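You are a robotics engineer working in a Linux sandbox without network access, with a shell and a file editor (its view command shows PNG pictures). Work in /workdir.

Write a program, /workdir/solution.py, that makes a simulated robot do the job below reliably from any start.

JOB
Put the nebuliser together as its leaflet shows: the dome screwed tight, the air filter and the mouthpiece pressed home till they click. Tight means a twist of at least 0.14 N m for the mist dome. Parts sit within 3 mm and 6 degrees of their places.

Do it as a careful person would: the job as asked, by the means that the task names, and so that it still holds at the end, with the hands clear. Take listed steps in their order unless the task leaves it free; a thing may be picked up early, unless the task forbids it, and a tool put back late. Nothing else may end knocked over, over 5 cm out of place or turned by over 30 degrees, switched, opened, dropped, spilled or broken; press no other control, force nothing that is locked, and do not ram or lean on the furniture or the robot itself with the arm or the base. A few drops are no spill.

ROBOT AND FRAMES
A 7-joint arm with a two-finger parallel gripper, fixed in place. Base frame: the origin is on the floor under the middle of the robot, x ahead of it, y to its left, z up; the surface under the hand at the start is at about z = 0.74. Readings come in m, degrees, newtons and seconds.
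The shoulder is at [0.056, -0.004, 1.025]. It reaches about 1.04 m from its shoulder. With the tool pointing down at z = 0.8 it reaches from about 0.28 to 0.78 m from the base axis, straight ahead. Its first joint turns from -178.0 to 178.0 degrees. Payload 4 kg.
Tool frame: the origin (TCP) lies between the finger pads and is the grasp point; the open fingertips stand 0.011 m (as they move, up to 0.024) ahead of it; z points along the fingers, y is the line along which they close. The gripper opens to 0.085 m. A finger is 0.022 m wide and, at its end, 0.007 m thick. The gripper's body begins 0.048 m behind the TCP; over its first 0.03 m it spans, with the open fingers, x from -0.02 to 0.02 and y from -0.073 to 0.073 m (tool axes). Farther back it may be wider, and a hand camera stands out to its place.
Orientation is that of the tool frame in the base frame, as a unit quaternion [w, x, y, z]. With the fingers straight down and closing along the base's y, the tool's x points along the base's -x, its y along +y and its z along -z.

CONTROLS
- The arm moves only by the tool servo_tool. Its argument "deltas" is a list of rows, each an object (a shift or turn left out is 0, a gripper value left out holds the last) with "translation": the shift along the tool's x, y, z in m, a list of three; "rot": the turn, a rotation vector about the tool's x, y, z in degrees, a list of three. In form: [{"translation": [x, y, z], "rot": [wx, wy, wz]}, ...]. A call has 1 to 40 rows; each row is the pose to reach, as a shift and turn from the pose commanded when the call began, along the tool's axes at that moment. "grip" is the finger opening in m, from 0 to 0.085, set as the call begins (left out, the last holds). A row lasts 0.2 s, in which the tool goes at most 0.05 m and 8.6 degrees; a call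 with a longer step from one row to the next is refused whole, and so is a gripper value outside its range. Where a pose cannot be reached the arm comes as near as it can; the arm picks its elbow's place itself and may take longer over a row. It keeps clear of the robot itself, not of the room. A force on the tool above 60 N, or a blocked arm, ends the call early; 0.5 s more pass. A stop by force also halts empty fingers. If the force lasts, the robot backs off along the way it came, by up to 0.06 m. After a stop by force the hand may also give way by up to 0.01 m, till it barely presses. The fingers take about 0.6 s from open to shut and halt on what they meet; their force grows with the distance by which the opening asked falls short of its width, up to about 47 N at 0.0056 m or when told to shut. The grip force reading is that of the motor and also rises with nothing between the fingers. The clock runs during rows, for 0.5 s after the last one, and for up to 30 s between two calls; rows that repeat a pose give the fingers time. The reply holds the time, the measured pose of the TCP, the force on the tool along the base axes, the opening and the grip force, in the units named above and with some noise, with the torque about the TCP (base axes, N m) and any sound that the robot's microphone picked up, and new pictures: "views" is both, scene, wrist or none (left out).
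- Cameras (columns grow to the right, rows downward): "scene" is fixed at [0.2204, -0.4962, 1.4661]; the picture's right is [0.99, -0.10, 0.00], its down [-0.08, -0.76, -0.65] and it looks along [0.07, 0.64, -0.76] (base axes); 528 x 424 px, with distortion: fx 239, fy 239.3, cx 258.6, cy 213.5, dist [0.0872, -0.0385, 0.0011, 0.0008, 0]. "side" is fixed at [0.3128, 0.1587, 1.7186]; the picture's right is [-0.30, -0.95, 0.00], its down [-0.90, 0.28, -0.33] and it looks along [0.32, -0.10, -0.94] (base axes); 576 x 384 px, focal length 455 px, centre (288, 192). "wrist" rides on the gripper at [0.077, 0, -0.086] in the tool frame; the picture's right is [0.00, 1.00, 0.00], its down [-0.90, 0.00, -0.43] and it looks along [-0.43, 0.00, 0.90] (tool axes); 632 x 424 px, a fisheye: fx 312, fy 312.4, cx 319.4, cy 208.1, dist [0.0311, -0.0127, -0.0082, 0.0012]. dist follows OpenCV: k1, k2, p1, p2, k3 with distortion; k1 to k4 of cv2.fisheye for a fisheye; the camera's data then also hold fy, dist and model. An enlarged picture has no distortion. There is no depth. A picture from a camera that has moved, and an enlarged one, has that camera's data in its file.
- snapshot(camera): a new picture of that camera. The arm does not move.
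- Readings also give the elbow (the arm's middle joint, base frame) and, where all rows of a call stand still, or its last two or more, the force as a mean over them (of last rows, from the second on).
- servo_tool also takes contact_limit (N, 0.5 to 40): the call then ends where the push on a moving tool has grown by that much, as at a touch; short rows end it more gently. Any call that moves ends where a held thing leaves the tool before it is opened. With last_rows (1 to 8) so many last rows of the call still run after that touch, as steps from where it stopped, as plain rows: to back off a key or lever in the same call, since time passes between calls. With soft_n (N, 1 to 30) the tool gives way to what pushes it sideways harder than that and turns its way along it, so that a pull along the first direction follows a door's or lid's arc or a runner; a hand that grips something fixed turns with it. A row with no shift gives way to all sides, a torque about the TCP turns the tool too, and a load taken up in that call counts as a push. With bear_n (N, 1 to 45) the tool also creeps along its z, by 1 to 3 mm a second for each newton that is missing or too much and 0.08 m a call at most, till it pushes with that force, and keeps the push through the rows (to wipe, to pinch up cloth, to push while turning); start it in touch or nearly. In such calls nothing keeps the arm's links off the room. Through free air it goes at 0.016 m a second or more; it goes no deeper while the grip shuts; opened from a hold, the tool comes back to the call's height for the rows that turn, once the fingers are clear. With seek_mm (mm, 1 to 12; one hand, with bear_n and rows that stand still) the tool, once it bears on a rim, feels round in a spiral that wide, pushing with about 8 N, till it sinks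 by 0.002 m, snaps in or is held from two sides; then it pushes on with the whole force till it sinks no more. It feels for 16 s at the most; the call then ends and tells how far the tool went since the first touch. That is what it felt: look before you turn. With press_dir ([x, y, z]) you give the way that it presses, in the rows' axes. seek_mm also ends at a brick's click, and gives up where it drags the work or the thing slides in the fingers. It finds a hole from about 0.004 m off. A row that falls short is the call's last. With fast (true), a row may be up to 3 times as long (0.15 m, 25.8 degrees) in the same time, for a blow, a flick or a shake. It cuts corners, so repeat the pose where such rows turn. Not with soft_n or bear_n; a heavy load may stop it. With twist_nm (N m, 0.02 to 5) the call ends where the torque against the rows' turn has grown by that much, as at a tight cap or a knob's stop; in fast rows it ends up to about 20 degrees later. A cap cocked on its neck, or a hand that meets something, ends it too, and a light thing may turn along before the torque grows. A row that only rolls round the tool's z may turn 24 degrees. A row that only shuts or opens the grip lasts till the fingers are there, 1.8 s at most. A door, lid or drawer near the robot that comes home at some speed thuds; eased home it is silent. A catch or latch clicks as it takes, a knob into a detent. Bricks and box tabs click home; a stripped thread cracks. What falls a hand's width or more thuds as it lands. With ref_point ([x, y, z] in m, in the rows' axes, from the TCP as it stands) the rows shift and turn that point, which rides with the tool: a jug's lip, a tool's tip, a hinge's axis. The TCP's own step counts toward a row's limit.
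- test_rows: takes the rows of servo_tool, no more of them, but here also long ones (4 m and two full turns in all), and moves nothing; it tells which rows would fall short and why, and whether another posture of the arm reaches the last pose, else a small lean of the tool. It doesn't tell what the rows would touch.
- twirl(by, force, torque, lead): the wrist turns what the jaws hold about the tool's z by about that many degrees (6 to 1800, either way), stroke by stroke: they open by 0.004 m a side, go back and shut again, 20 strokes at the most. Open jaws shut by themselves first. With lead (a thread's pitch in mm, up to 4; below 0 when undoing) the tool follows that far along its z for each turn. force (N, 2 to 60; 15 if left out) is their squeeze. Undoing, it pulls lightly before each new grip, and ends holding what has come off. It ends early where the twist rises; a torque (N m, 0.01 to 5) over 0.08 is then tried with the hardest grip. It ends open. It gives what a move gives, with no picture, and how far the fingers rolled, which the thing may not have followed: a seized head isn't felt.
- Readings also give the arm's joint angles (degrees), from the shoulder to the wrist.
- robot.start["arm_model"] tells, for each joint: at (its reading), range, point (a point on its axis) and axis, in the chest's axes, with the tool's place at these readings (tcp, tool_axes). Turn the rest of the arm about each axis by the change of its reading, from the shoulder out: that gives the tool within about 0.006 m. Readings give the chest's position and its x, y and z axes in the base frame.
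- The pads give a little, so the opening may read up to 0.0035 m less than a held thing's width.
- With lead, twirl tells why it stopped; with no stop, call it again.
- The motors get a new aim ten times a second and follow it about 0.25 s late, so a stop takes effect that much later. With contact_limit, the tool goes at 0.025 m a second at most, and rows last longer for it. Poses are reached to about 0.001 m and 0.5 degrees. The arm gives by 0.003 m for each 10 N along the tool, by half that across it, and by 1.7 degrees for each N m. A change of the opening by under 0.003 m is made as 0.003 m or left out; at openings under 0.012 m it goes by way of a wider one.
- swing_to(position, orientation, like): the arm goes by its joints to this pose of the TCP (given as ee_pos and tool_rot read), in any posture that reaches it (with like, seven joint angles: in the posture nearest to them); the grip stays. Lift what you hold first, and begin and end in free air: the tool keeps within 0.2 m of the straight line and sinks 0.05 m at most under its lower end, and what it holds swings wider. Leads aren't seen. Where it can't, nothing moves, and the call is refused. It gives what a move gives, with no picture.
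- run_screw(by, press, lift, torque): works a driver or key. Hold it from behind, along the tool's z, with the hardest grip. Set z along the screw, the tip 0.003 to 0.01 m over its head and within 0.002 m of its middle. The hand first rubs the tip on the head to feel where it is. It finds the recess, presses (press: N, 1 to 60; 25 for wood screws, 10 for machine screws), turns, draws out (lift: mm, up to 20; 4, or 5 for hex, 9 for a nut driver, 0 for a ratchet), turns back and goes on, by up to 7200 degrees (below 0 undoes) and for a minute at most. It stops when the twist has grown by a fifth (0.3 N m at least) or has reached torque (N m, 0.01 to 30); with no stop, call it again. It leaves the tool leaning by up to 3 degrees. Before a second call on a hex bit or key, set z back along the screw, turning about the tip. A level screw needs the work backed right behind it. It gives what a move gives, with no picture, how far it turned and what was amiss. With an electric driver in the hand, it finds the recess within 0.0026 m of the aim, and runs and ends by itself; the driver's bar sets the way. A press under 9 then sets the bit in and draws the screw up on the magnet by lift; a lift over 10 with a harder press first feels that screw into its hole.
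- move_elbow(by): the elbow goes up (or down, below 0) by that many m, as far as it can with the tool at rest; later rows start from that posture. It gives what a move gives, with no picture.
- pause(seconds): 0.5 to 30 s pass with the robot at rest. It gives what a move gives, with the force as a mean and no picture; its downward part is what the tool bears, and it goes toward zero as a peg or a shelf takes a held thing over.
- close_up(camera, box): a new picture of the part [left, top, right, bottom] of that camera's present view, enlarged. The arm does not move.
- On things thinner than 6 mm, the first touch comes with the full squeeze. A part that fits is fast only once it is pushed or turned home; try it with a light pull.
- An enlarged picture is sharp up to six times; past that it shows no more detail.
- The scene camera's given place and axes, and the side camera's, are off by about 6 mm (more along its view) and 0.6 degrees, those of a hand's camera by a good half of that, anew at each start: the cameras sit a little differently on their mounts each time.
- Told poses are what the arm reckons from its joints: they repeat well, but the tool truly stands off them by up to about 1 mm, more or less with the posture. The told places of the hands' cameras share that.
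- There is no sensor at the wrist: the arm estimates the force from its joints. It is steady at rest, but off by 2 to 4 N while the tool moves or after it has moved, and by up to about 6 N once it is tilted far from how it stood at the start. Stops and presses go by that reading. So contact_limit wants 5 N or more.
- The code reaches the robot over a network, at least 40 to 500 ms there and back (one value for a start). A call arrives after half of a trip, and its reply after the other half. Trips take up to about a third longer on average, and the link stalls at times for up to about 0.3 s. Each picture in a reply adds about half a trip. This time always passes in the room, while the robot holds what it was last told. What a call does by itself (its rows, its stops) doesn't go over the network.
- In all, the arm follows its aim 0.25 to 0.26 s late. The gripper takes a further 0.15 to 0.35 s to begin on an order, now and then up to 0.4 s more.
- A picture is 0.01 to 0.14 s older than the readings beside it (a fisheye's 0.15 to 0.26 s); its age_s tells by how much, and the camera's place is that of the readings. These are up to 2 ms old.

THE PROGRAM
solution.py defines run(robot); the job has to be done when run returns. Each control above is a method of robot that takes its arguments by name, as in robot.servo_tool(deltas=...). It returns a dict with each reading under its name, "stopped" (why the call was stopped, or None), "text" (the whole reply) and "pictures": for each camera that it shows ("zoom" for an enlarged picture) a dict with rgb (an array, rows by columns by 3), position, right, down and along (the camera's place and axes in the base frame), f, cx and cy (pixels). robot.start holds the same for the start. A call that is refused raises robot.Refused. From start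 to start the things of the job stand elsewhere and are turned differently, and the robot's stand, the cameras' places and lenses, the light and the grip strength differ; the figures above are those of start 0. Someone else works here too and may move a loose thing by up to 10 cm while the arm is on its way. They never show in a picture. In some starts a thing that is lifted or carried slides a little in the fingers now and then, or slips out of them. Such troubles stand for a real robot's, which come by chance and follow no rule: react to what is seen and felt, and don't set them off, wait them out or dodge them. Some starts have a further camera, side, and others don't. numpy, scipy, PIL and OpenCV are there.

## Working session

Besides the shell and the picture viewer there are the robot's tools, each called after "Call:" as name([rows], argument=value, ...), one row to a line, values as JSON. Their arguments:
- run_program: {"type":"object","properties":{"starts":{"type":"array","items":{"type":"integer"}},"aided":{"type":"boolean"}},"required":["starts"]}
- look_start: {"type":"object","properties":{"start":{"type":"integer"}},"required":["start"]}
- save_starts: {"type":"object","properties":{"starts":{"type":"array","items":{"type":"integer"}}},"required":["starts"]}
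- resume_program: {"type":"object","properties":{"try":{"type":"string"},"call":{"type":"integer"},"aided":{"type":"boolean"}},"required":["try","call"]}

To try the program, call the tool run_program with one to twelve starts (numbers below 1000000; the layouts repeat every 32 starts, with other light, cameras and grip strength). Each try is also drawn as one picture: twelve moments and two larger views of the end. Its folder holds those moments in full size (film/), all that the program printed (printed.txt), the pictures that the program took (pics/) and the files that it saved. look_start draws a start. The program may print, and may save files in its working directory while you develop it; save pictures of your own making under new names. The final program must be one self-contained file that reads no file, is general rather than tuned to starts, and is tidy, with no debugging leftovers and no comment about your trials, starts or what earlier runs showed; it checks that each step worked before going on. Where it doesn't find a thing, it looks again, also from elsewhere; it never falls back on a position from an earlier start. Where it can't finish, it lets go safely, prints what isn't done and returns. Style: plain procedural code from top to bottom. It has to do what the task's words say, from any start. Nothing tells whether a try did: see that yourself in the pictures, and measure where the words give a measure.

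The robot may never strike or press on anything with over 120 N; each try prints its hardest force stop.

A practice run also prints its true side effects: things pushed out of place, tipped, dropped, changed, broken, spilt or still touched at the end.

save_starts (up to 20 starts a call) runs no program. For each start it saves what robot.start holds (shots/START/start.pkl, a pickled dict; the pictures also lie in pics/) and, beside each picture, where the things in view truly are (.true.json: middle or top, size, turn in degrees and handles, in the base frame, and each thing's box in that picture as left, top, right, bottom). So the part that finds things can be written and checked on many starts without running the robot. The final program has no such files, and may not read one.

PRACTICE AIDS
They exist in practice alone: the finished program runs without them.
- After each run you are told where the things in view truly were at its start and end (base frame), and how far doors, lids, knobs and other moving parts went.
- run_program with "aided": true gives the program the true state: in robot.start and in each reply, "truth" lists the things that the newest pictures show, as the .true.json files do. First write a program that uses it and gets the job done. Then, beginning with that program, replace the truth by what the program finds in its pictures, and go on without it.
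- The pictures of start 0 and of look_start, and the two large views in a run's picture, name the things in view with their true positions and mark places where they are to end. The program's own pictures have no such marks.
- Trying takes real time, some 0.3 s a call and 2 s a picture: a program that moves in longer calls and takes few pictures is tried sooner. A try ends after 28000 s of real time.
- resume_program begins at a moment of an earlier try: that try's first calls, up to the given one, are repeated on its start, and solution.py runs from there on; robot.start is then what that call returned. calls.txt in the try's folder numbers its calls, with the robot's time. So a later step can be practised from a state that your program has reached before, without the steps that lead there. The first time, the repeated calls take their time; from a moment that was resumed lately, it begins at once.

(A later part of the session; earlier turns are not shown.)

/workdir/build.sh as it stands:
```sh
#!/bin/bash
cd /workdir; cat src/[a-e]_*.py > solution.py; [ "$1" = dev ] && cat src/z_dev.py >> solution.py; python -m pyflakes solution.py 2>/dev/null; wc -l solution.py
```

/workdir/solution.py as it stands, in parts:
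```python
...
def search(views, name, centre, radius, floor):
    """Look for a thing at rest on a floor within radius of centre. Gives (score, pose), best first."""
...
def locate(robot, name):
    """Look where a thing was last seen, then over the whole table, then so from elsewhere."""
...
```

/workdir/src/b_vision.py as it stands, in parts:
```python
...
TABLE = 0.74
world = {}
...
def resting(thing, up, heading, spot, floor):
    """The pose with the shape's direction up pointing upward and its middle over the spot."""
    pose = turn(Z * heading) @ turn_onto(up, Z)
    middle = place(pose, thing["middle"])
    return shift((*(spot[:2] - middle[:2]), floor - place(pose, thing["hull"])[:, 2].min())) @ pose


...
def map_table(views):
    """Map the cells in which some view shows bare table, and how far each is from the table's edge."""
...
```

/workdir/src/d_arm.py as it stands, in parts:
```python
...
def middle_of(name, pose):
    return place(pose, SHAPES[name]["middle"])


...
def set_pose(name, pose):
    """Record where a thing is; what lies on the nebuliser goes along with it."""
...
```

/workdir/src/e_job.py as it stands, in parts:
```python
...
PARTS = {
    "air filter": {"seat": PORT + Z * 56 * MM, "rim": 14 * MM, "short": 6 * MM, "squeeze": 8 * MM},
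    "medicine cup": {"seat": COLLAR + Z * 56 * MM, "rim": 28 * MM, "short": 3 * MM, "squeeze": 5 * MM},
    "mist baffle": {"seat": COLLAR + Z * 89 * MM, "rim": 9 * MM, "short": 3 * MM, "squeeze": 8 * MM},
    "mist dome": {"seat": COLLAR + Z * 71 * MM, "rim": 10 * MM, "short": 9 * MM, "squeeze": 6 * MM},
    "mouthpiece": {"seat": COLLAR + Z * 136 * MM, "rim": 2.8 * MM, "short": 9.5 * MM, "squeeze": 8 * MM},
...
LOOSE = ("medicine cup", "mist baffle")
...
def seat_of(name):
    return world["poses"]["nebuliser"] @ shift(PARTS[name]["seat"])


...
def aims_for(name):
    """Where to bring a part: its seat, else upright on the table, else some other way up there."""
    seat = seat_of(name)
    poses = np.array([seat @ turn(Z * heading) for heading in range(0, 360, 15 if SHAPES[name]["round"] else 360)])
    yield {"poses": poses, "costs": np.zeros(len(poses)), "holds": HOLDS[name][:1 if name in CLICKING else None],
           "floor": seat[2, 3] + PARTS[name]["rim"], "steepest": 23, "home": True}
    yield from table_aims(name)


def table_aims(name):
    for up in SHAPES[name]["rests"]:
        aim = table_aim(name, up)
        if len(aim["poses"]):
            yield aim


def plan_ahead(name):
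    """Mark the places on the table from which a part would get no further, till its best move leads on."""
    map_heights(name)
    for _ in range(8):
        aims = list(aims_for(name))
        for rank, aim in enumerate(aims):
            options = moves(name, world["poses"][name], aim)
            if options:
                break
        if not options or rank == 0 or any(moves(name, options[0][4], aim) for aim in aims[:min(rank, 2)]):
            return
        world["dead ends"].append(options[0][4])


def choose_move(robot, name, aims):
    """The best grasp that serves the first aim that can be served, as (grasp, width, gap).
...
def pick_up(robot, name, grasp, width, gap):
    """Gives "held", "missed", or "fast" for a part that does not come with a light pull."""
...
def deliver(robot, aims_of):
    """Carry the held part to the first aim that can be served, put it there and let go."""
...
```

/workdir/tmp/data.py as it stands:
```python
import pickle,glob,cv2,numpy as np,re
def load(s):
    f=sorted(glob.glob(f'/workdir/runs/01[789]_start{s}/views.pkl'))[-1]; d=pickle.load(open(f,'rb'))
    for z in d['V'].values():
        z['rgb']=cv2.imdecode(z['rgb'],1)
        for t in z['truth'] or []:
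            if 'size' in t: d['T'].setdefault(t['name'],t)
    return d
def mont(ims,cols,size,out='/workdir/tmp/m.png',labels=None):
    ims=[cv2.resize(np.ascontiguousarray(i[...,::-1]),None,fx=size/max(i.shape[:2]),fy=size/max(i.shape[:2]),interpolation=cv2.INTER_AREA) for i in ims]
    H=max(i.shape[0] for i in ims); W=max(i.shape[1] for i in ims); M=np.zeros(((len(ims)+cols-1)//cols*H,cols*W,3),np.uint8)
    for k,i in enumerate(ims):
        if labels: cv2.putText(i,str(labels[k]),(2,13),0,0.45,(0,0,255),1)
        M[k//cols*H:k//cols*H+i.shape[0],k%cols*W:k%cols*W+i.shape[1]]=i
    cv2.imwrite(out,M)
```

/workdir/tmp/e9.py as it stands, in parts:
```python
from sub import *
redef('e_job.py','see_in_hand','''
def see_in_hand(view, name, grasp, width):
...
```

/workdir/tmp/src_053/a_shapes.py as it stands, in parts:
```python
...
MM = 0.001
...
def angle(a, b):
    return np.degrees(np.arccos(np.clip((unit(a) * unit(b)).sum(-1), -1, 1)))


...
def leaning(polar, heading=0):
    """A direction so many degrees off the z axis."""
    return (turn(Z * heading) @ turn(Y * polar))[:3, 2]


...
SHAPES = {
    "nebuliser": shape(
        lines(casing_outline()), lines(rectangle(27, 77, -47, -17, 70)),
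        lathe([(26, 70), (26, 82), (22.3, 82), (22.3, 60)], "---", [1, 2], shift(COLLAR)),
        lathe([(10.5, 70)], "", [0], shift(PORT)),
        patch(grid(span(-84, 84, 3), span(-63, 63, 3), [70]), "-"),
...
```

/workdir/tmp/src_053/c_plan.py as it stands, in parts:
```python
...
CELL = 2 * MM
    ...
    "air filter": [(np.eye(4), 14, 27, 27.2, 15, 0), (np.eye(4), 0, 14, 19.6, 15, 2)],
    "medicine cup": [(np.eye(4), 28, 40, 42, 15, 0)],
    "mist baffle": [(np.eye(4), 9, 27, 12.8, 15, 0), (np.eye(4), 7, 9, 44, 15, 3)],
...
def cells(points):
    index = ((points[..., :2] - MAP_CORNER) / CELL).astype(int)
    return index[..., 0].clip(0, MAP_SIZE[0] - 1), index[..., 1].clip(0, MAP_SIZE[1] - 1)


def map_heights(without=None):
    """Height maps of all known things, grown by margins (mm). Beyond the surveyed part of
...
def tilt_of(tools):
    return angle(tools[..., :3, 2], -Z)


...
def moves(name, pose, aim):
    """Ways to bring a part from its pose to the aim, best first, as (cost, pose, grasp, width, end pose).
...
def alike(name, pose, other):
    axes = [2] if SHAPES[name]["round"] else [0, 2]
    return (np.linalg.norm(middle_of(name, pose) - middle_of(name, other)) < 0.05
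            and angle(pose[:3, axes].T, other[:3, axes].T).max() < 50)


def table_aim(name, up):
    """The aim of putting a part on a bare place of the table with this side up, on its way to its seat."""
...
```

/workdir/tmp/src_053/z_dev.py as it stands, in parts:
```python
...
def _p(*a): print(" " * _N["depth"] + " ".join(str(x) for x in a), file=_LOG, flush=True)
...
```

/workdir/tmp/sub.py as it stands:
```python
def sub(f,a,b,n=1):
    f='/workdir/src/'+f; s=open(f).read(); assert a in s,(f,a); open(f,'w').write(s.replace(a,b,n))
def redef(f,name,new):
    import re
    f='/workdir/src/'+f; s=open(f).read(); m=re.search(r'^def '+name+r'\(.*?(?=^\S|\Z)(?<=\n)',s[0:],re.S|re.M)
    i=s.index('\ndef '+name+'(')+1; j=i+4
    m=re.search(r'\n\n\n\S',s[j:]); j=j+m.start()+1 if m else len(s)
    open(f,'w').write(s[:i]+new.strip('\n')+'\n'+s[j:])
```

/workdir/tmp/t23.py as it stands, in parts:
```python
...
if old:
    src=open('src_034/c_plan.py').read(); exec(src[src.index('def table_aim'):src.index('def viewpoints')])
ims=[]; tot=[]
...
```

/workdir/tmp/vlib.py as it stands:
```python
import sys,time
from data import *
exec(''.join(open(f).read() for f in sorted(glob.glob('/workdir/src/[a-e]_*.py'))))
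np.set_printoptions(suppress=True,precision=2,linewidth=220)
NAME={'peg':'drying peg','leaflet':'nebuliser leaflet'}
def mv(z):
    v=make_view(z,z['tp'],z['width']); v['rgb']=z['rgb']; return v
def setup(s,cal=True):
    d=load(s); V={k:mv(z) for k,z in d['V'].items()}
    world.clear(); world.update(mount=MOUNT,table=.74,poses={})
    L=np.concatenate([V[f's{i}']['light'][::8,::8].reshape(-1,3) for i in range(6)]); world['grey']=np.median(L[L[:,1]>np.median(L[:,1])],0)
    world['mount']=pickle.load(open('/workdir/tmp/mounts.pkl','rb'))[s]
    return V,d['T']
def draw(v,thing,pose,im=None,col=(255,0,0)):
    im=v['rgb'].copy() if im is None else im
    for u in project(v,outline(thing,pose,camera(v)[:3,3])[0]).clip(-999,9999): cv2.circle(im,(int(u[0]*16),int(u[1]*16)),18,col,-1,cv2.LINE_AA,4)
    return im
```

View /workdir/tmp/m.png

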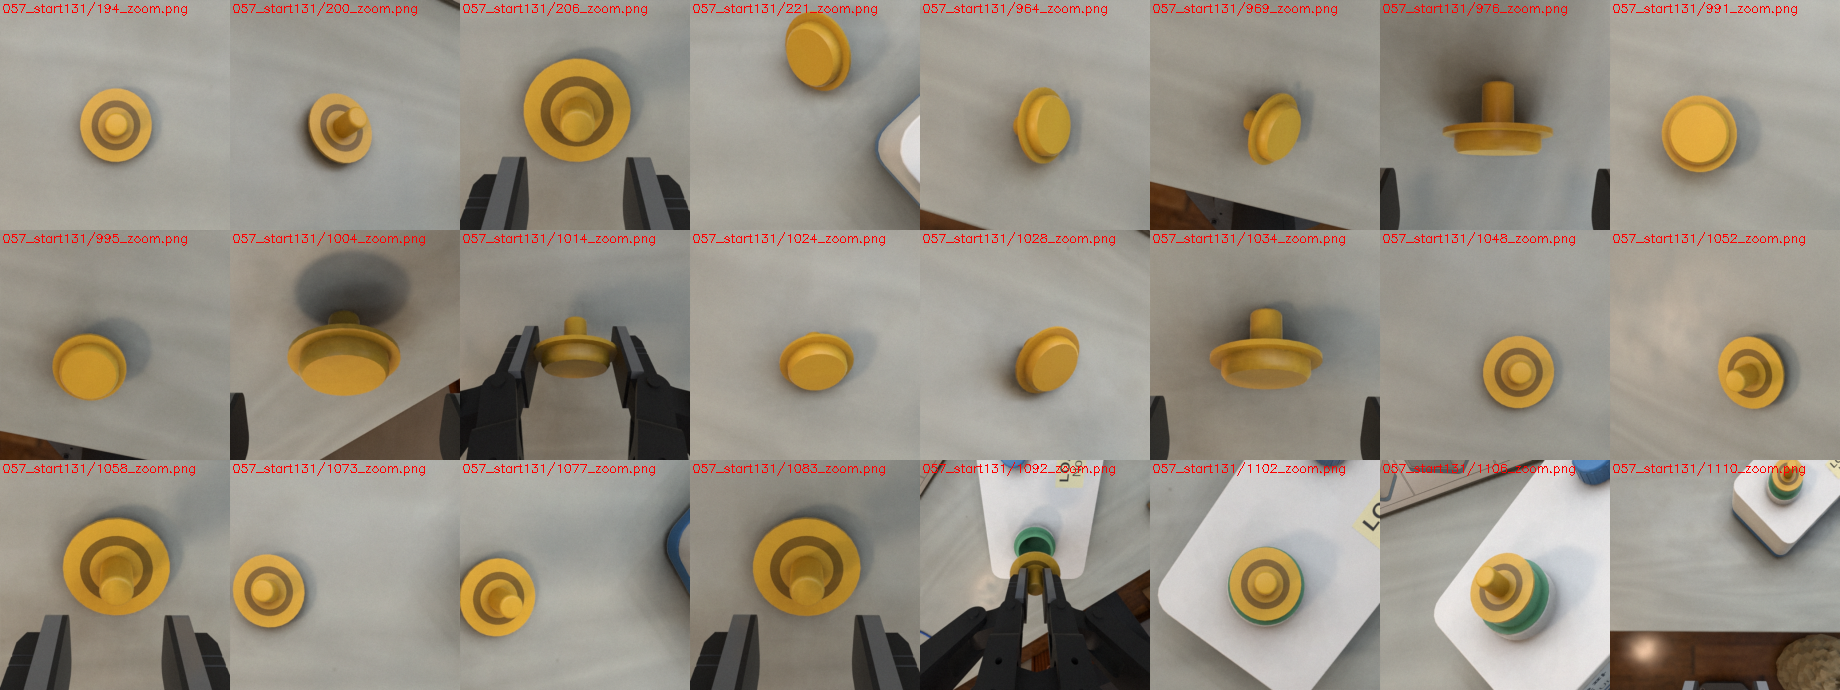

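```bash
cd /workdir/tmp; cat > t43.py <<'E'
from vlib import *
cv2.setNumThreads(1)
names=[n for n in PARTS if n.split()[-1] in sys.argv[2].split(',')]
rng=np.random.default_rng(int(sys.argv[1]))
for s in range(int(sys.argv[1]),32,int(sys.argv[3])):
    V,T=setup(s); P=pickle.load(open(f'poses{s}.pkl','rb')); world['poses']=dict(P); map_table([V[f's{i}'] for i in range(6)]); world['fitted']=[]
    for name in PARTS:
        if name in names:
            thing=SHAPES[name]
            for ri,up in enumerate(thing['rests']):
                if ri==0: continue
                t0=time.time(); world['dead ends']=[]; map_heights(name)
                room=cv2.distanceTransform((world['plain']&(world['heights'][2]<TABLE+MM)).astype(np.uint8),cv2.DIST_L2,5)*CELL
                while True:
                    spot=np.r_[rng.uniform(.42,.78),rng.uniform(-.35,.35)]
                    if room[cells(spot)]>thing['size']+0.01: break
                set_pose(name,resting(thing,up,rng.uniform(0,360),spot,TABLE)); line=f'{s:2d} {name:12s} lean {angle(up,Z):3.0f} at {spot}:'; ok=False
                for k in range(6):
                    plan_ahead(name); pose=start=world['poses'][name]
                    for n,aim in enumerate(aims_for(name)):
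                        M=moves(name,pose,aim)
                        if M: break
                    if not M: line+=' NONE'; break
                    c,pose,g,w,e=M[0]; lean=angle(e[:3,2],Z)
                    line+=f' {"HOME" if aim["home"] else f"L{lean:.0f}"}(c{c:.0f} w{w*1000:.0f} {tilt_of(pose@g):.0f}/{tilt_of(e@g):.0f})'
                    if aim['home']: ok=True; break
                    if 5<lean<50: e=resting(thing,Z,0,middle_of(name,e),TABLE)
                    set_pose(name,e)
                    if alike(name,start,e): world['dead ends'].append(start)
                print(line,'' if ok else '<<<<<< STUCK',f'{time.time()-t0:.0f}s',flush=True)
        world['poses'][name]=seat_of(name)
E
(timeout 550 python t43.py 0 filter,cup,baffle 6 > a0.txt 2>&1 &) ; timeout 550 python t43.py 3 filter,cup,baffle 6 > a1.txt 2>&1; sleep 15; cat a0.txt a1.txt | sort -k2,5
```

```text
 0 air filter   lean  76 at [0.65 0.08]: L0(c7 w27 15/70) HOME(c1 w27 5/5)  3s
 3 air filter   lean  76 at [ 0.76 -0.15]: L90(c5 w27 14/0) L0(c5 w27 35/55) HOME(c1 w27 5/5)  5s
 6 air filter   lean  76 at [0.68 0.15]: HOME(c5 w27 56/20)  0s
 9 air filter   lean  76 at [ 0.67 -0.2 ]: L0(c6 w27 15/70) HOME(c1 w27 5/5)  2s
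12 air filter   lean  76 at [0.55 0.04]: L0(c3 w27 26/50) HOME(c1 w27 0/0)  4s
15 air filter   lean  76 at [ 0.58 -0.04]: L0(c5 w27 6/70) HOME(c2 w27 5/5)  4s
18 air filter   lean  76 at [ 0.69 -0.23]: L0(c7 w27 15/70) HOME(c1 w27 5/5)  3s
21 air filter   lean  76 at [0.63 0.16]: L0(c3 w27 16/60) HOME(c1 w27 5/5)  3s
24 air filter   lean  76 at [0.59 0.25]: L0(c4 w27 21/55) HOME(c1 w27 5/5)  4s
27 air filter   lean  76 at [ 0.61 -0.25]: L0(c5 w27 21/55) HOME(c1 w27 0/0)  3s
30 air filter   lean  76 at [ 0.68 -0.29]: L90(c2 w27 14/0) L0(c3 w27 35/55) HOME(c1 w27 0/0)  5s
 0 air filter   lean  90 at [0.64 0.16]: L90(c1 w27 0/0) L0(c3 w27 35/55) HOME(c1 w27 5/5)  8s
 3 air filter   lean  90 at [0.71 0.06]: L90(c2 w27 0/0) L0(c5 w27 35/55) HOME(c1 w27 5/5)  6s
 6 air filter   lean  90 at [0.61 0.2 ]: L0(c5 w27 25/65) HOME(c1 w27 5/5)  2s
 9 air filter   lean  90 at [0.6  0.24]: L0(c3 w27 40/50) HOME(c1 w27 0/0)  3s
12 air filter   lean  90 at [ 0.52 -0.06]: L0(c4 w27 35/55) HOME(c1 w27 0/0)  3s
15 air filter   lean  90 at [ 0.68 -0.34]: L0(c5 w27 50/40) HOME(c2 w27 10/10)  4s
18 air filter   lean  90 at [ 0.77 -0.3 ]: L90(c4 w27 15/15) L0(c6 w27 25/65) HOME(c1 w27 5/5)  7s
21 air filter   lean  90 at [0.73 0.2 ]: L90(c2 w27 15/15) L0(c3 w27 35/55) HOME(c1 w27 5/5)  6s
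24 air filter   lean  90 at [0.77 0.33]: L90(c4 w27 25/25) L0(c5 w27 25/65) HOME(c1 w27 5/5)  6s
27 air filter   lean  90 at [0.7  0.26]: L0(c5 w27 25/65) HOME(c1 w27 5/5)  3s
30 air filter   lean  90 at [0.5  0.17]: L0(c4 w27 30/60) HOME(c1 w27 0/0)  3s
 0 air filter   lean 180 at [0.78 0.34]: L90(c7 w27 55/35) L0(c8 w27 29/65) HOME(c1 w27 5/5)  38s
 3 air filter   lean 180 at [0.74 0.06]: L90(c9 w27 55/35) L0(c6 w27 45/45) HOME(c1 w27 5/5)  56s
 6 air filter   lean 180 at [0.74 0.23]: L90(c6 w27 55/35) L0(c4 w27 25/65) HOME(c1 w27 5/5)  21s
 9 air filter   lean 180 at [ 0.7  -0.07]: L90(c12 w20 50/40) L0(c4 w27 25/65) HOME(c1 w27 0/0)  27s
12 air filter   lean 180 at [0.57 0.29]: L90(c5 w27 55/35) L0(c4 w27 35/55) HOME(c1 w27 5/5)  18s
15 air filter   lean 180 at [0.52 0.27]: L90(c9 w27 50/40) L0(c7 w27 25/65) HOME(c2 w27 5/5)  42s
18 air filter   lean 180 at [ 0.75 -0.26]: L90(c7 w27 55/35) L0(c9 w27 20/70) HOME(c1 w27 5/5)  25s
21 air filter   lean 180 at [0.54 0.06]: L90(c6 w27 35/55) L0(c3 w27 35/55) HOME(c1 w27 5/5)  20s
24 air filter   lean 180 at [ 0.63 -0.28]: L90(c10 w27 25/65) L0(c5 w27 50/40) HOME(c1 w27 5/5)  22s
27 air filter   lean 180 at [0.49 0.09]: L90(c8 w27 65/25) L0(c6 w27 20/70) HOME(c1 w27 5/5)  25s
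 0 medicine cup lean  69 at [0.65 0.13]: L0(c5 w42 9/60) HOME(c2 w42 10/10)  2s
 3 medicine cup lean  69 at [ 0.76 -0.2 ]: L69(c6 w42 16/16) HOME(c5 w42 49/20)  1s
 6 medicine cup lean  69 at [ 0.76 -0.32]: L0(c8 w42 16/60) HOME(c2 w42 10/10)  2s
 9 medicine cup lean  69 at [0.56 0.29]: HOME(c5 w42 49/20)  0s
12 medicine cup lean  69 at [0.73 0.27]: L0(c11 w42 28/70) HOME(c2 w42 10/10)  2s
15 medicine cup lean  69 at [ 0.75 -0.33]: L0(c8 w42 19/55) HOME(c2 w42 0/0)  3s
18 medicine cup lean  69 at [ 0.78 -0.22]: L0(c6 w42 24/45) HOME(c2 w42 0/0)  2s
21 medicine cup lean  69 at [0.69 0.14]: L0(c6 w42 19/55) HOME(c1 w42 0/0)  2s
24 medicine cup lean  69 at [0.59 0.28]: L0(c5 w42 19/50) HOME(c1 w42 0/0)  2s
27 medicine cup lean  69 at [0.73 0.23]: L0(c8 w42 14/70) HOME(c1 w42 0/0)  3s
 0 medicine cup lean 180 at [0.58 0.21]: NONE <<<<<< STUCK 4s
 3 medicine cup lean 180 at [0.69 0.05]: NONE <<<<<< STUCK 4s
 6 medicine cup lean 180 at [ 0.72 -0.3 ]: NONE <<<<<< STUCK 4s
 9 medicine cup lean 180 at [0.62 0.29]: NONE <<<<<< STUCK 4s
12 medicine cup lean 180 at [0.56 0.29]: NONE <<<<<< STUCK 4s
15 medicine cup lean 180 at [ 0.69 -0.3 ]: NONE <<<<<< STUCK 5s
18 medicine cup lean 180 at [ 0.71 -0.19]: NONE <<<<<< STUCK 4s
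21 medicine cup lean 180 at [0.66 0.18]: NONE <<<<<< STUCK 6s
24 medicine cup lean 180 at [0.56 0.34]: NONE <<<<<< STUCK 4s
27 medicine cup lean 180 at [ 0.65 -0.21]: NONE <<<<<< STUCK 4s
 0 mist baffle  lean 130 at [0.78 0.31]: L130(c7 w44 25/25) L130(c8 w44 11/11) L130(c10 w44 16/16) L130(c13 w44 13/13) L130(c11 w44 5/5) L130(c12 w44 10/10) <<<<<< STUCK 57s
 3 mist baffle  lean 130 at [0.77 0.2 ]: L130(c8 w44 12/12) L130(c9 w44 10/10) L130(c11 w44 10/10) L130(c13 w44 15/15) L130(c14 w44 15/15) L130(c13 w44 10/10) <<<<<< STUCK 77s
 6 mist baffle  lean 130 at [0.62 0.22]: L130(c7 w44 5/5) L130(c9 w44 5/5) L130(c9 w44 5/5) L130(c11 w44 5/5) L130(c12 w44 5/5) L130(c14 w44 5/5) <<<<<< STUCK 72s
 9 mist baffle  lean 130 at [0.54 0.19]: L130(c7 w44 5/5) L130(c9 w44 10/10) L130(c11 w44 5/5) L130(c12 w44 5/5) L130(c12 w44 10/10) L130(c13 w44 10/10) <<<<<< STUCK 73s
12 mist baffle  lean 130 at [0.49 0.12]: L130(c7 w44 5/5) L130(c8 w44 12/12) L130(c11 w44 0/0) L130(c11 w44 5/5) L130(c12 w44 0/0) L130(c13 w44 13/13) <<<<<< STUCK 69s
15 mist baffle  lean 130 at [ 0.71 -0.34]: L130(c8 w44 20/20) L130(c8 w44 16/16) L130(c11 w44 0/0) L130(c11 w44 0/0) L130(c12 w44 5/5) L130(c14 w44 0/0) <<<<<< STUCK 64s
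18 mist baffle  lean 130 at [ 0.73 -0.25]: L130(c9 w44 5/5) L130(c11 w44 11/11) L130(c13 w44 16/16) L130(c14 w44 16/16) L130(c13 w44 13/13) L130(c15 w44 10/10) <<<<<< STUCK 56s
21 mist baffle  lean 130 at [0.73 0.  ]: L130(c7 w44 5/5) L130(c8 w44 5/5) L130(c10 w44 0/0) L130(c11 w44 0/0) L130(c12 w44 0/0) L130(c13 w44 10/10) <<<<<< STUCK 66s
24 mist baffle  lean 130 at [ 0.67 -0.25]: L130(c8 w44 12/12) L130(c10 w44 15/15) L130(c7 w44 15/15) L130(c10 w44 5/5) L130(c11 w44 10/10) L130(c11 w44 16/16) <<<<<< STUCK 65s
```

```bash
cd /workdir/tmp && cp -r ../src src_057 && grep -n "def table_aims" -A6 ../src/*.py && python - <<'E'
from sub import *
sub('c_plan.py','''    "medicine cup": [(np.eye(4), 28, 40, 42, 15, 0)],''','''    "medicine cup": [(np.eye(4), 28, 40, 42, 15, 0), (np.eye(4), 26, 28, 50, 15, 4)],''')
redef('e_job.py','table_aims','''
def table_aims(name):
    """Aims on the table, upright first. The flat baffle cannot be turned right over in one grasp,
    but let go at a lean it rocks upright."""
    upright, *others = SHAPES[name]["rests"]
    for up in [upright, leaning(35), *others] if name == "mist baffle" else [upright, *others]:
        aim = table_aim(name, up)
        if len(aim["poses"]):
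            yield aim
''')
E
(timeout 520 python t43.py 0 cup,baffle 4 > a0.txt 2>&1 &) ; timeout 520 python t43.py 3 cup,baffle 4 > a1.txt 2>&1; sleep 25; cat a0.txt a1.txt | sort -k2,5
```

```text
../src/e_job.py:41:def table_aims(name):
../src/e_job.py-42-    for up in SHAPES[name]["rests"]:
../src/e_job.py-43-        aim = table_aim(name, up)
../src/e_job.py-44-        if len(aim["poses"]):
../src/e_job.py-45-            yield aim
../src/e_job.py-46-
../src/e_job.py-47-
 0 medicine cup lean  69 at [0.64 0.16]: L0(c5 w42 4/65) HOME(c2 w42 10/10)  3s
 3 medicine cup lean  69 at [0.69 0.05]: L0(c8 w42 30/55) HOME(c1 w42 0/0)  5s
 4 medicine cup lean  69 at [0.74 0.3 ]: L0(c7 w42 16/60) HOME(c2 w42 0/0)  5s
 7 medicine cup lean  69 at [0.71 0.22]: HOME(c3 w42 49/20)  1s
 8 medicine cup lean  69 at [0.53 0.12]: HOME(c6 w42 49/20)  1s
11 medicine cup lean  69 at [0.66 0.27]: HOME(c4 w42 49/20)  1s
12 medicine cup lean  69 at [0.52 0.06]: L0(c7 w42 24/45) HOME(c2 w42 0/0)  7s
15 medicine cup lean  69 at [ 0.77 -0.35]: L69(c7 w42 21/21) HOME(c6 w42 49/20)  4s
16 medicine cup lean  69 at [ 0.76 -0.26]: HOME(c5 w42 49/20)  1s
19 medicine cup lean  69 at [0.74 0.27]: HOME(c4 w42 49/20)  1s
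20 medicine cup lean  69 at [ 0.7  -0.29]: L0(c8 w42 14/65) HOME(c2 w42 10/10)  5s
23 medicine cup lean  69 at [0.5  0.26]: L0(c5 w42 19/50) HOME(c1 w42 0/0)  6s
24 medicine cup lean  69 at [0.77 0.33]: L69(c5 w42 21/21) HOME(c4 w42 49/20)  5s
27 medicine cup lean  69 at [ 0.72 -0.22]: L0(c5 w42 40/30) HOME(c1 w42 0/0)  6s
28 medicine cup lean  69 at [0.72 0.28]: L0(c11 w50 1/70) HOME(c1 w42 0/0)  5s
31 medicine cup lean  69 at [0.52 0.23]: HOME(c5 w42 69/0)  1s
 0 medicine cup lean 180 at [0.56 0.35]: L69(c10 w50 65/46) L0(c5 w42 19/50) HOME(c2 w42 10/10)  18s
 3 medicine cup lean 180 at [0.77 0.2 ]: L69(c12 w50 40/71) L0(c7 w42 4/65) HOME(c1 w42 0/0)  17s
 4 medicine cup lean 180 at [0.58 0.21]: L69(c11 w50 40/71) L0(c5 w42 14/55) HOME(c2 w42 0/0)  18s
 7 medicine cup lean 180 at [0.53 0.08]: L69(c10 w50 40/71) L0(c5 w42 19/50) HOME(c1 w42 0/0)  20s
 8 medicine cup lean 180 at [0.59 0.18]: L69(c12 w50 40/71) L0(c5 w42 39/30) HOME(c1 w42 0/0)  22s
11 medicine cup lean 180 at [ 0.74 -0.31]: L69(c10 w50 65/46) HOME(c4 w42 49/20)  14s
12 medicine cup lean 180 at [ 0.52 -0.06]: L69(c11 w50 65/46) HOME(c4 w42 49/20)  16s
15 medicine cup lean 180 at [ 0.68 -0.34]: L69(c13 w50 40/71) L0(c7 w42 14/70) HOME(c2 w42 0/0)  20s
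16 medicine cup lean 180 at [0.59 0.29]: L69(c12 w50 65/46) L0(c6 w42 19/50) HOME(c1 w42 0/0)  18s
19 medicine cup lean 180 at [0.71 0.29]: L69(c10 w50 65/46) L0(c5 w42 14/55) HOME(c2 w42 10/10)  20s
20 medicine cup lean 180 at [ 0.59 -0.05]: L69(c13 w50 40/71) L0(c5 w42 24/45) HOME(c2 w42 10/10)  22s
23 medicine cup lean 180 at [0.49 0.35]: L69(c10 w50 65/46) L0(c5 w42 24/45) HOME(c1 w42 0/0)  23s
24 medicine cup lean 180 at [0.59 0.25]: L69(c12 w50 40/71) L0(c6 w42 19/50) HOME(c1 w42 0/0)  19s
27 medicine cup lean 180 at [ 0.68 -0.14]: L180(c8 w50 0/0) L69(c12 w50 40/71) L0(c6 w42 27/45) HOME(c1 w42 0/0)  72s
28 medicine cup lean 180 at [ 0.78 -0.1 ]: L69(c14 w50 65/46) L0(c6 w42 19/50) HOME(c1 w42 0/0)  18s
31 medicine cup lean 180 at [0.49 0.25]: L69(c13 w50 40/71) L0(c6 w42 34/35) HOME(c1 w42 0/0)  18s
 0 mist baffle  lean 130 at [0.67 0.11]: L130(c6 w44 5/5) L35(c7 w44 55/40) HOME(c1 w13 10/10)  24s
 3 mist baffle  lean 130 at [0.76 0.24]: L130(c8 w44 12/12) L35(c8 w44 30/65) HOME(c1 w13 0/0)  19s
 4 mist baffle  lean 130 at [ 0.49 -0.29]: L35(c8 w44 40/55) HOME(c1 w13 0/0)  5s
 7 mist baffle  lean 130 at [0.56 0.14]: L130(c6 w44 5/5) L35(c8 w44 40/55) HOME(c1 w13 0/0)  21s
 8 mist baffle  lean 130 at [0.57 0.16]: L35(c8 w44 35/60) HOME(c1 w13 0/0)  5s
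11 mist baffle  lean 130 at [0.48 0.19]: L35(c7 w44 40/55) HOME(c1 w13 0/0)  5s
12 mist baffle  lean 130 at [0.55 0.04]: L35(c9 w44 30/65) HOME(c1 w13 5/5)  5s
15 mist baffle  lean 130 at [ 0.58 -0.04]: L130(c7 w44 0/0) L130(c8 w44 5/5) L35(c7 w44 55/40) HOME(c1 w13 10/10)  40s
16 mist baffle  lean 130 at [ 0.75 -0.26]: L35(c12 w44 50/45) HOME(c1 w13 0/0)  5s
19 mist baffle  lean 130 at [0.75 0.29]: L35(c8 w44 40/55) HOME(c1 w13 10/10)  5s
20 mist baffle  lean 130 at [ 0.73 -0.25]: L130(c9 w44 0/0) L35(c9 w44 40/55) HOME(c1 w13 10/10)  23s
23 mist baffle  lean 130 at [0.63 0.28]: L130(c6 w44 5/5) L130(c7 w44 10/10) L130(c10 w44 11/11) L35(c11 w44 30/65) HOME(c1 w13 0/0)  62s
24 mist baffle  lean 130 at [ 0.63 -0.28]: L130(c8 w44 0/0) L35(c10 w44 55/40) HOME(c1 w13 0/0)  21s
27 mist baffle  lean 130 at [ 0.69 -0.14]: L130(c7 w44 0/0) L35(c7 w44 35/60) HOME(c1 w13 5/5)  19s
28 mist baffle  lean 130 at [0.56 0.18]: L130(c7 w44 5/5) L35(c9 w44 35/60) HOME(c1 w13 10/10)  25s
31 mist baffle  lean 130 at [0.63 0.05]: L35(c8 w44 40/55) HOME(c1 w13 0/0)  4s
```

```bash
cd /workdir/tmp && python - <<'E'
from sub import *
sub('e_job.py','aims[:min(rank, 2)]','aims[:rank]')
sub('e_job.py','leaning(35)','leaning(40)')
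E
(timeout 500 python t43.py 0 baffle,dome,mouthpiece 4 > a0.txt 2>&1 &) ; timeout 500 python t43.py 3 baffle,dome,mouthpiece 4 > a1.txt 2>&1; sleep 40; cat a0.txt a1.txt | sort -k2,5
cd /workdir; cat > exp/s7.py <<'E'

# experiment: turn the cup and the baffle upside down before each is fitted
_fit2 = fit_part
def fit_part(robot, name):
    if name in LOOSE:
        world.update({"fast": False, "misses": [], "dead ends": []})
        for k in range(7):
            if not locate(robot, name): break
            lean = angle(world["poses"][name][:3, 2], Z); _p("FLIP", name, round(lean))
            if lean > 120: break
            ups = [leaning(112)] if name == "mist baffle" else [-Z, leaning(165), leaning(68.6)] if lean > 30 else [leaning(68.6)]
            aims = lambda n: [table_aim(n, up) for up in ups]
            map_heights(name)
            move = choose_move(robot, name, aims(name))
            if not move: _p("FLIP none"); break
            if pick_up(robot, name, *move) == "held": deliver(robot, aims)
        _p("FLIPPED", name)
    return _fit2(robot, name)
E
./build.sh dev && cat exp/s7.py >> solution.py
```

```text
 0 mist baffle  lean 130 at [0.64 0.16]: L130(c5 w44 5/5) L40(c6 w44 40/50) HOME(c1 w13 10/10)  10s
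 3 mist baffle  lean 130 at [0.52 0.1 ]: L40(c8 w44 40/50) HOME(c1 w13 0/0)  5s
 4 mist baffle  lean 130 at [0.61 0.2 ]: L40(c9 w44 30/60) HOME(c1 w13 0/0)  5s
 7 mist baffle  lean 130 at [0.6  0.24]: L40(c8 w44 40/50) HOME(c1 w13 0/0)  4s
 8 mist baffle  lean 130 at [0.52 0.25]: L40(c7 w44 40/50) HOME(c1 w13 0/0)  5s
11 mist baffle  lean 130 at [ 0.63 -0.28]: L130(c5 w44 5/5) L40(c8 w44 30/60) HOME(c1 w13 0/0)  6s
12 mist baffle  lean 130 at [0.68 0.2 ]: L40(c8 w44 40/50) HOME(c1 w13 10/10)  5s
15 mist baffle  lean 130 at [ 0.68 -0.34]: L40(c9 w44 50/40) HOME(c1 w13 10/10)  4s
16 mist baffle  lean 130 at [0.67 0.23]: L40(c7 w44 40/50) HOME(c1 w13 0/0)  5s
19 mist baffle  lean 130 at [0.76 0.2 ]: L40(c11 w44 24/71) HOME(c1 w13 10/10)  4s
20 mist baffle  lean 130 at [ 0.58 -0.07]: L40(c8 w44 30/60) HOME(c1 w13 10/10)  4s
23 mist baffle  lean 130 at [0.49 0.25]: L40(c7 w44 50/40) HOME(c1 w13 0/0)  5s
24 mist baffle  lean 130 at [0.54 0.29]: L40(c8 w44 30/60) HOME(c1 w13 0/0)  4s
27 mist baffle  lean 130 at [ 0.77 -0.3 ]: L130(c6 w44 20/20) L40(c8 w44 25/65) HOME(c1 w13 0/0)  8s
28 mist baffle  lean 130 at [ 0.77 -0.32]: L40(c9 w44 40/50) HOME(c1 w13 10/10)  4s
31 mist baffle  lean 130 at [ 0.68 -0.35]: L40(c8 w44 40/50) HOME(c1 w13 10/10)  4s
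 0 mist dome    lean  90 at [0.77 0.13]: L0(c9 w59 36/70) HOME(c0 w59 10/10)  10s
 3 mist dome    lean  90 at [ 0.76 -0.2 ]: L90(c7 w59 25/25) L0(c6 w59 45/45) HOME(c0 w59 0/0)  16s
 4 mist dome    lean  90 at [0.5  0.21]: L0(c4 w59 40/50) HOME(c0 w59 0/0)  13s
 7 mist dome    lean  90 at [0.61 0.19]: L0(c5 w59 38/55) HOME(c0 w59 0/0)  10s
 8 mist dome    lean  90 at [0.53 0.15]: L0(c4 w59 30/60) HOME(c0 w59 0/0)  11s
11 mist dome    lean  90 at [ 0.74 -0.31]: L0(c11 w59 36/70) HOME(c0 w59 10/10)  9s
12 mist dome    lean  90 at [ 0.5 -0.1]: L0(c6 w59 20/70) HOME(c0 w59 5/5)  10s
15 mist dome    lean  90 at [ 0.75 -0.33]: L0(c7 w59 29/65) HOME(c0 w59 10/10)  10s
16 mist dome    lean  90 at [0.62 0.31]: L0(c5 w59 38/55) HOME(c0 w59 5/5)  11s
19 mist dome    lean  90 at [0.7  0.12]: L90(c3 w59 0/0) L0(c4 w59 30/60) HOME(c0 w59 10/10)  11s
20 mist dome    lean  90 at [ 0.61 -0.06]: L0(c4 w59 25/65) HOME(c0 w59 10/10)  10s
23 mist dome    lean  90 at [0.51 0.3 ]: L0(c5 w59 38/55) HOME(c0 w59 0/0)  11s
24 mist dome    lean  90 at [0.56 0.28]: L0(c5 w59 20/70) HOME(c0 w59 5/5)  10s
27 mist dome    lean  90 at [0.53 0.12]: L0(c4 w59 40/50) HOME(c0 w59 0/0)  10s
28 mist dome    lean  90 at [ 0.76 -0.27]: L90(c4 w59 20/20) L0(c5 w59 38/55) HOME(c0 w59 10/10)  13s
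31 mist dome    lean  90 at [ 0.71 -0.33]: L0(c5 w59 42/50) HOME(c0 w59 10/10)  10s
 0 mouthpiece   lean  96 at [0.58 0.21]: L0(c5 w26 36/60) HOME(c3 w26 0/0)  3s
 0 mouthpiece   lean  96 at [0.78 0.31]: L0(c7 w26 36/60) HOME(c2 w26 10/10)  3s
 3 mouthpiece   lean  96 at [0.69 0.05]: L0(c10 w26 39/60) HOME(c4 w26 0/0)  2s
 3 mouthpiece   lean  96 at [0.77 0.2 ]: L0(c7 w25 44/64) HOME(c4 w26 0/0)  3s
 4 mouthpiece   lean  96 at [0.57 0.23]: L0(c7 w26 36/60) HOME(c2 w26 0/0)  3s
 4 mouthpiece   lean  96 at [0.67 0.31]: L96(c3 w26 14/14) L0(c7 w26 36/60) HOME(c3 w26 10/10)  9s
 7 mouthpiece   lean  96 at [0.49 0.17]: L0(c6 w26 36/60) HOME(c2 w26 0/0)  3s
 7 mouthpiece   lean  96 at [0.71 0.22]: L0(c8 w26 34/65) HOME(c2 w26 0/0)  2s
 8 mouthpiece   lean  96 at [ 0.7  -0.01]: L0(c7 w25 64/54) HOME(c4 w26 0/0)  3s
 8 mouthpiece   lean  96 at [0.49 0.22]: L0(c7 w26 36/60) HOME(c2 w26 0/0)  3s
11 mouthpiece   lean  96 at [0.48 0.19]: L0(c5 w26 36/60) HOME(c2 w26 0/0)  3s
11 mouthpiece   lean  96 at [0.66 0.26]: L0(c6 w26 36/60) HOME(c2 w26 0/0)  3s
12 mouthpiece   lean  96 at [0.67 0.22]: L96(c3 w26 14/14) L0(c6 w26 36/60) HOME(c2 w26 10/10)  9s
12 mouthpiece   lean  96 at [0.69 0.25]: L0(c7 w26 36/60) HOME(c2 w26 10/10)  3s
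15 mouthpiece   lean  96 at [ 0.69 -0.3 ]: L0(c7 w25 44/64) HOME(c2 w26 10/10)  3s
15 mouthpiece   lean  96 at [ 0.71 -0.34]: L96(c4 w26 14/14) L0(c8 w26 39/60) HOME(c3 w26 10/10)  7s
16 mouthpiece   lean  96 at [0.62 0.34]: L0(c10 w26 34/65) HOME(c2 w26 0/0)  2s
16 mouthpiece   lean  96 at [0.77 0.07]: L96(c5 w26 6/6) L0(c6 w26 36/60) HOME(c2 w26 0/0)  6s
19 mouthpiece   lean  96 at [0.54 0.33]: L0(c7 w26 36/60) HOME(c2 w26 0/0)  3s
19 mouthpiece   lean  96 at [0.61 0.33]: L96(c3 w26 14/14) L0(c9 w26 26/70) HOME(c2 w26 0/0)  9s
20 mouthpiece   lean  96 at [ 0.76 -0.07]: L96(c3 w26 4/4) L0(c6 w26 31/65) HOME(c3 w26 10/10)  7s
20 mouthpiece   lean  96 at [0.76 0.27]: L96(c5 w26 24/24) L0(c5 w26 36/60) HOME(c3 w26 10/10)  7s
23 mouthpiece   lean  96 at [0.51 0.26]: L0(c7 w26 36/60) HOME(c2 w26 0/0)  3s
23 mouthpiece   lean  96 at [0.62 0.29]: L0(c8 w25 29/73) HOME(c2 w26 0/0)  2s
24 mouthpiece   lean  96 at [ 0.74 -0.24]: L96(c5 w26 26/26) L0(c7 w26 36/60) HOME(c4 w26 0/0)  9s
24 mouthpiece   lean  96 at [0.57 0.3 ]: L0(c9 w26 34/65) HOME(c2 w26 0/0)  3s
27 mouthpiece   lean  96 at [ 0.73 -0.3 ]: L96(c3 w26 14/14) L0(c8 w26 36/60) HOME(c2 w26 10/10)  7s
27 mouthpiece   lean  96 at [0.52 0.19]: L0(c8 w26 36/60) HOME(c2 w26 0/0)  2s
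28 mouthpiece   lean  96 at [ 0.77 -0.25]: L96(c4 w25 16/16) L0(c6 w26 36/60) HOME(c2 w26 10/10)  7s
28 mouthpiece   lean  96 at [0.7  0.28]: L0(c7 w26 36/60) HOME(c2 w26 0/0)  3s
31 mouthpiece   lean  96 at [ 0.65 -0.3 ]: L96(c3 w26 14/14) L0(c9 w26 39/60) HOME(c2 w26 0/0)  7s
31 mouthpiece   lean  96 at [0.54 0.23]: L0(c9 w26 26/70) HOME(c3 w26 0/0)  2s
1718 solution.py
```

Call:
run_program(starts=[131,106,113,122,124,128])

```text
start 131: the program ran to its end; ended at 1648 s after 826 calls; force stops 0; side effects: none; picture: runs/058_start131/film.png
truly, at the start (base frame, m): nebuliser middle [0.637, -0.067, 0.781], turned -44.0 degrees; medicine cup middle [0.626, 0.224, 0.76], turned -74.0 degrees; mist baffle middle [0.716, 0.127, 0.754], turned -30.0 degrees; air filter middle [0.639, 0.106, 0.754], turned -18.0 degrees; mist dome middle [0.682, -0.338, 0.769], turned -53.0 degrees; mouthpiece middle [0.687, -0.3, 0.752], turned -114.0 degrees; drying peg middle [0.565, -0.28, 0.752], turned -90.0 degrees
truly, at the end (base frame, m): nebuliser middle [0.636, -0.066, 0.781], turned -45.0 degrees; medicine cup middle [0.612, -0.034, 0.816], turned 90.0 degrees; mist baffle middle [0.613, -0.034, 0.843], turned -76.0 degrees; air filter middle [0.696, -0.089, 0.81], turned -33.0 degrees; mist dome middle [0.612, -0.034, 0.852], turned 28.0 degrees; mouthpiece middle [0.607, -0.039, 0.907], turned -45.0 degrees
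The mist dome slipped out of the fingers; looking for it.
The mouthpiece slipped out of the fingers; looking for it.
The mouthpiece slid in the fingers; aiming anew.
The nebuliser is assembled.

start 106: the program ran to its end; ended at 1304 s after 643 calls; force stops 0; side effects: none; picture: runs/058_start106/film.png
truly, at the start (base frame, m): nebuliser middle [0.584, -0.03, 0.781], turned -20.0 degrees; medicine cup middle [0.547, 0.124, 0.76], turned 79.0 degrees; mist baffle middle [0.688, 0.121, 0.754], turned 118.0 degrees; air filter middle [0.498, 0.204, 0.754], turned -35.0 degrees; mist dome middle [0.63, -0.207, 0.769], turned 102.0 degrees; mouthpiece middle [0.444, -0.341, 0.752], turned 109.0 degrees; drying peg middle [0.515, -0.28, 0.752], turned -90.0 degrees; nebuliser leaflet middle [0.869, -0.076, 0.873], turned -93.0 degrees
truly, at the end (base frame, m): nebuliser middle [0.584, -0.03, 0.781], turned -21.0 degrees; medicine cup middle [0.549, -0.011, 0.816], turned 98.0 degrees; mist baffle middle [0.549, -0.01, 0.843], turned -105.0 degrees; air filter middle [0.648, -0.027, 0.81], turned -56.0 degrees; mist dome middle [0.549, -0.011, 0.852], turned 114.0 degrees; mouthpiece middle [0.546, -0.017, 0.907], turned -22.0 degrees; drying peg middle [0.515, -0.28, 0.752], turned -90.0 degrees
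The medicine cup slid in the fingers; aiming anew.
The nebuliser is assembled.

start 113: the program ran to its end; ended at 1346 s after 671 calls; force stops 0; side effects: none; picture: runs/058_start113/film.png
truly, at the start (base frame, m): nebuliser middle [0.589, -0.137, 0.781], turned 13.0 degrees; medicine cup middle [0.671, 0.128, 0.76], turned 35.0 degrees; mist baffle middle [0.527, 0.046, 0.754], turned -18.0 degrees; air filter middle [0.593, -0.015, 0.754], turned -19.0 degrees; mist dome middle [0.726, -0.315, 0.769], turned -5.0 degrees; mouthpiece middle [0.62, -0.372, 0.752], turned 33.0 degrees; drying peg middle [0.515, -0.33, 0.752], turned -90.0 degrees; nebuliser leaflet middle [0.87, -0.031, 0.873], turned -88.0 degrees
truly, at the end (base frame, m): nebuliser middle [0.588, -0.136, 0.781], turned 12.0 degrees; medicine cup middle [0.548, -0.14, 0.816], turned -18.0 degrees; mist baffle middle [0.548, -0.14, 0.843], turned -1.0 degrees; air filter middle [0.639, -0.099, 0.81], turned -6.0 degrees; mist dome middle [0.548, -0.14, 0.852], turned 111.0 degrees; mouthpiece middle [0.55, -0.147, 0.907], turned 13.0 degrees
The nebuliser is assembled.

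start 122: the program ran to its end; ended at 1435 s after 661 calls; force stops 0; side effects: none; picture: runs/058_start122/film.png
truly, at the start (base frame, m): nebuliser middle [0.529, 0.026, 0.781], turned 150.0 degrees; medicine cup middle [0.559, 0.264, 0.76], turned 37.0 degrees; mist baffle middle [0.434, 0.219, 0.754], turned 88.0 degrees; air filter middle [0.524, 0.175, 0.754], turned 72.0 degrees; mist dome middle [0.654, -0.229, 0.769], turned 167.0 degrees; mouthpiece middle [0.638, -0.115, 0.752], turned 13.0 degrees; drying peg middle [0.465, -0.23, 0.752], turned -90.0 degrees; nebuliser leaflet middle [0.847, -0.043, 0.873], turned -92.0 degrees
truly, at the end (base frame, m): nebuliser middle [0.53, 0.026, 0.781], turned 150.0 degrees; medicine cup middle [0.562, 0.001, 0.816], turned -14.0 degrees; mist baffle middle [0.562, 0.001, 0.843], turned 48.0 degrees; air filter middle [0.466, 0.032, 0.81], turned 42.0 degrees; mist dome middle [0.562, 0.001, 0.852], turned 103.0 degrees; mouthpiece middle [0.565, 0.007, 0.907], turned 150.0 degrees; drying peg middle [0.465, -0.23, 0.752], turned -90.0 degrees
The nebuliser is assembled.

start 124: the program ran to its end; ended at 1660 s after 838 calls; force stops 0; side effects: none; picture: runs/058_start124/film.png
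truly, at the start (base frame, m): nebuliser middle [0.682, 0.065, 0.781], turned -108.0 degrees; medicine cup middle [0.526, -0.031, 0.76], turned -111.0 degrees; mist baffle middle [0.627, 0.241, 0.754], turned -149.0 degrees; air filter middle [0.6, 0.388, 0.754], turned -151.0 degrees; mist dome middle [0.623, -0.129, 0.769], turned -50.0 degrees; mouthpiece middle [0.588, -0.259, 0.757], turned 1.0 degrees
truly, at the end (base frame, m): nebuliser middle [0.681, 0.066, 0.781], turned -111.0 degrees; medicine cup middle [0.701, 0.101, 0.816], turned -35.0 degrees; mist baffle middle [0.701, 0.101, 0.843], turned -179.0 degrees; air filter middle [0.685, 0.002, 0.81], turned 173.0 degrees; mist dome middle [0.7, 0.101, 0.852], turned -141.0 degrees; mouthpiece middle [0.694, 0.104, 0.907], turned -111.0 degrees
The nebuliser is assembled.

start 128: the program ran to its end; ended at 1471 s after 760 calls; force stops 0; side effects: none; picture: runs/058_start128/film.png
truly, at the start (base frame, m): nebuliser middle [0.716, -0.053, 0.781], turned 94.0 degrees; medicine cup middle [0.678, 0.336, 0.76], turned 165.0 degrees; mist baffle middle [0.766, 0.23, 0.754], turned -80.0 degrees; air filter middle [0.6, 0.28, 0.754], turned -18.0 degrees; mist dome middle [0.542, 0.062, 0.769], turned 134.0 degrees; mouthpiece middle [0.623, -0.236, 0.752], turned 157.0 degrees; drying peg middle [0.565, -0.18, 0.752], turned -90.0 degrees
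truly, at the end (base frame, m): nebuliser middle [0.717, -0.053, 0.781], turned 90.0 degrees; medicine cup middle [0.712, -0.093, 0.816], turned -135.0 degrees; mist baffle middle [0.713, -0.092, 0.843], turned -168.0 degrees; air filter middle [0.691, 0.005, 0.81], turned -18.0 degrees; mist dome middle [0.712, -0.093, 0.852], turned 106.0 degrees; mouthpiece middle [0.719, -0.093, 0.907], turned 91.0 degrees; drying peg middle [0.565, -0.18, 0.752], turned -90.0 degrees
The nebuliser is assembled.
```

```bash
cd /workdir; ./build.sh && cp solution.py tmp/final_059.py && md5sum solution.py; python - <<'E'
import re,numpy as np
for s in (131,106,113,122,124,128):
    out=[]
    for l in open(f'/workdir/runs/058_start{s}/log.txt'):
        m=re.search(r'(seen|UNSEEN) (medicine cup|mist baffle) (\S+) pic.* z\[([^]]*)\]',l)
        if m: out.append(f"{m[2].split()[1][0]}{np.degrees(np.arccos(float(m[4].split(',')[2]))):.0f}{'?' if m[1]!='seen' else ''}")
        elif 'FLIPPED' in l: out.append('|')
        elif 'pick_up missed' in l or 'FLIP none' in l: out.append('MISS')
    print(s,' '.join(out))
E
diff tmp/final_057.py solution.py
```

```text
1642 solution.py
5e610df38b8191f32295e76ddac1bc9b  solution.py
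131 c0 c69 c70 c70 c70 c70 c70 | c70 c0 b0 b130 | b130 b0 b0
106 c0 c69 c180 | c180 c69 c0 c0 b0 b131 | b131 b0 b0
113 c0 c69 c180 | c180 c70 c0 c0 b0 b131 | b131 b0 b0
122 c0 c69 c180 | c180 c70 c0 c0 b0 b130 | b130 b0 b0
124 c0 c69 c70 c70 c70 c70 c70 | c70 c0 c0 b0 b131 | b131 b0 b0 MISS
128 c0 c69 c70 c70 c70 c70 c70 | c70 c0 b0 b131 | b131 b0 MISS b0 b0
647c647
<     "medicine cup": [(np.eye(4), 28, 40, 42, 15, 0)],
---
>     "medicine cup": [(np.eye(4), 28, 40, 42, 15, 0), (np.eye(4), 26, 28, 50, 15, 4)],
1244c1244,1247
<     for up in SHAPES[name]["rests"]:
---
>     """Aims on the table, upright first. The flat baffle cannot be turned right over in one grasp,
>     but let go at a lean it rocks upright."""
>     upright, *others = SHAPES[name]["rests"]
>     for up in [upright, leaning(40), *others] if name == "mist baffle" else [upright, *others]:
1259c1262
<         if not options or rank == 0 or any(moves(name, options[0][4], aim) for aim in aims[:min(rank, 2)]):
---
>         if not options or rank == 0 or any(moves(name, options[0][4], aim) for aim in aims[:rank]):
```

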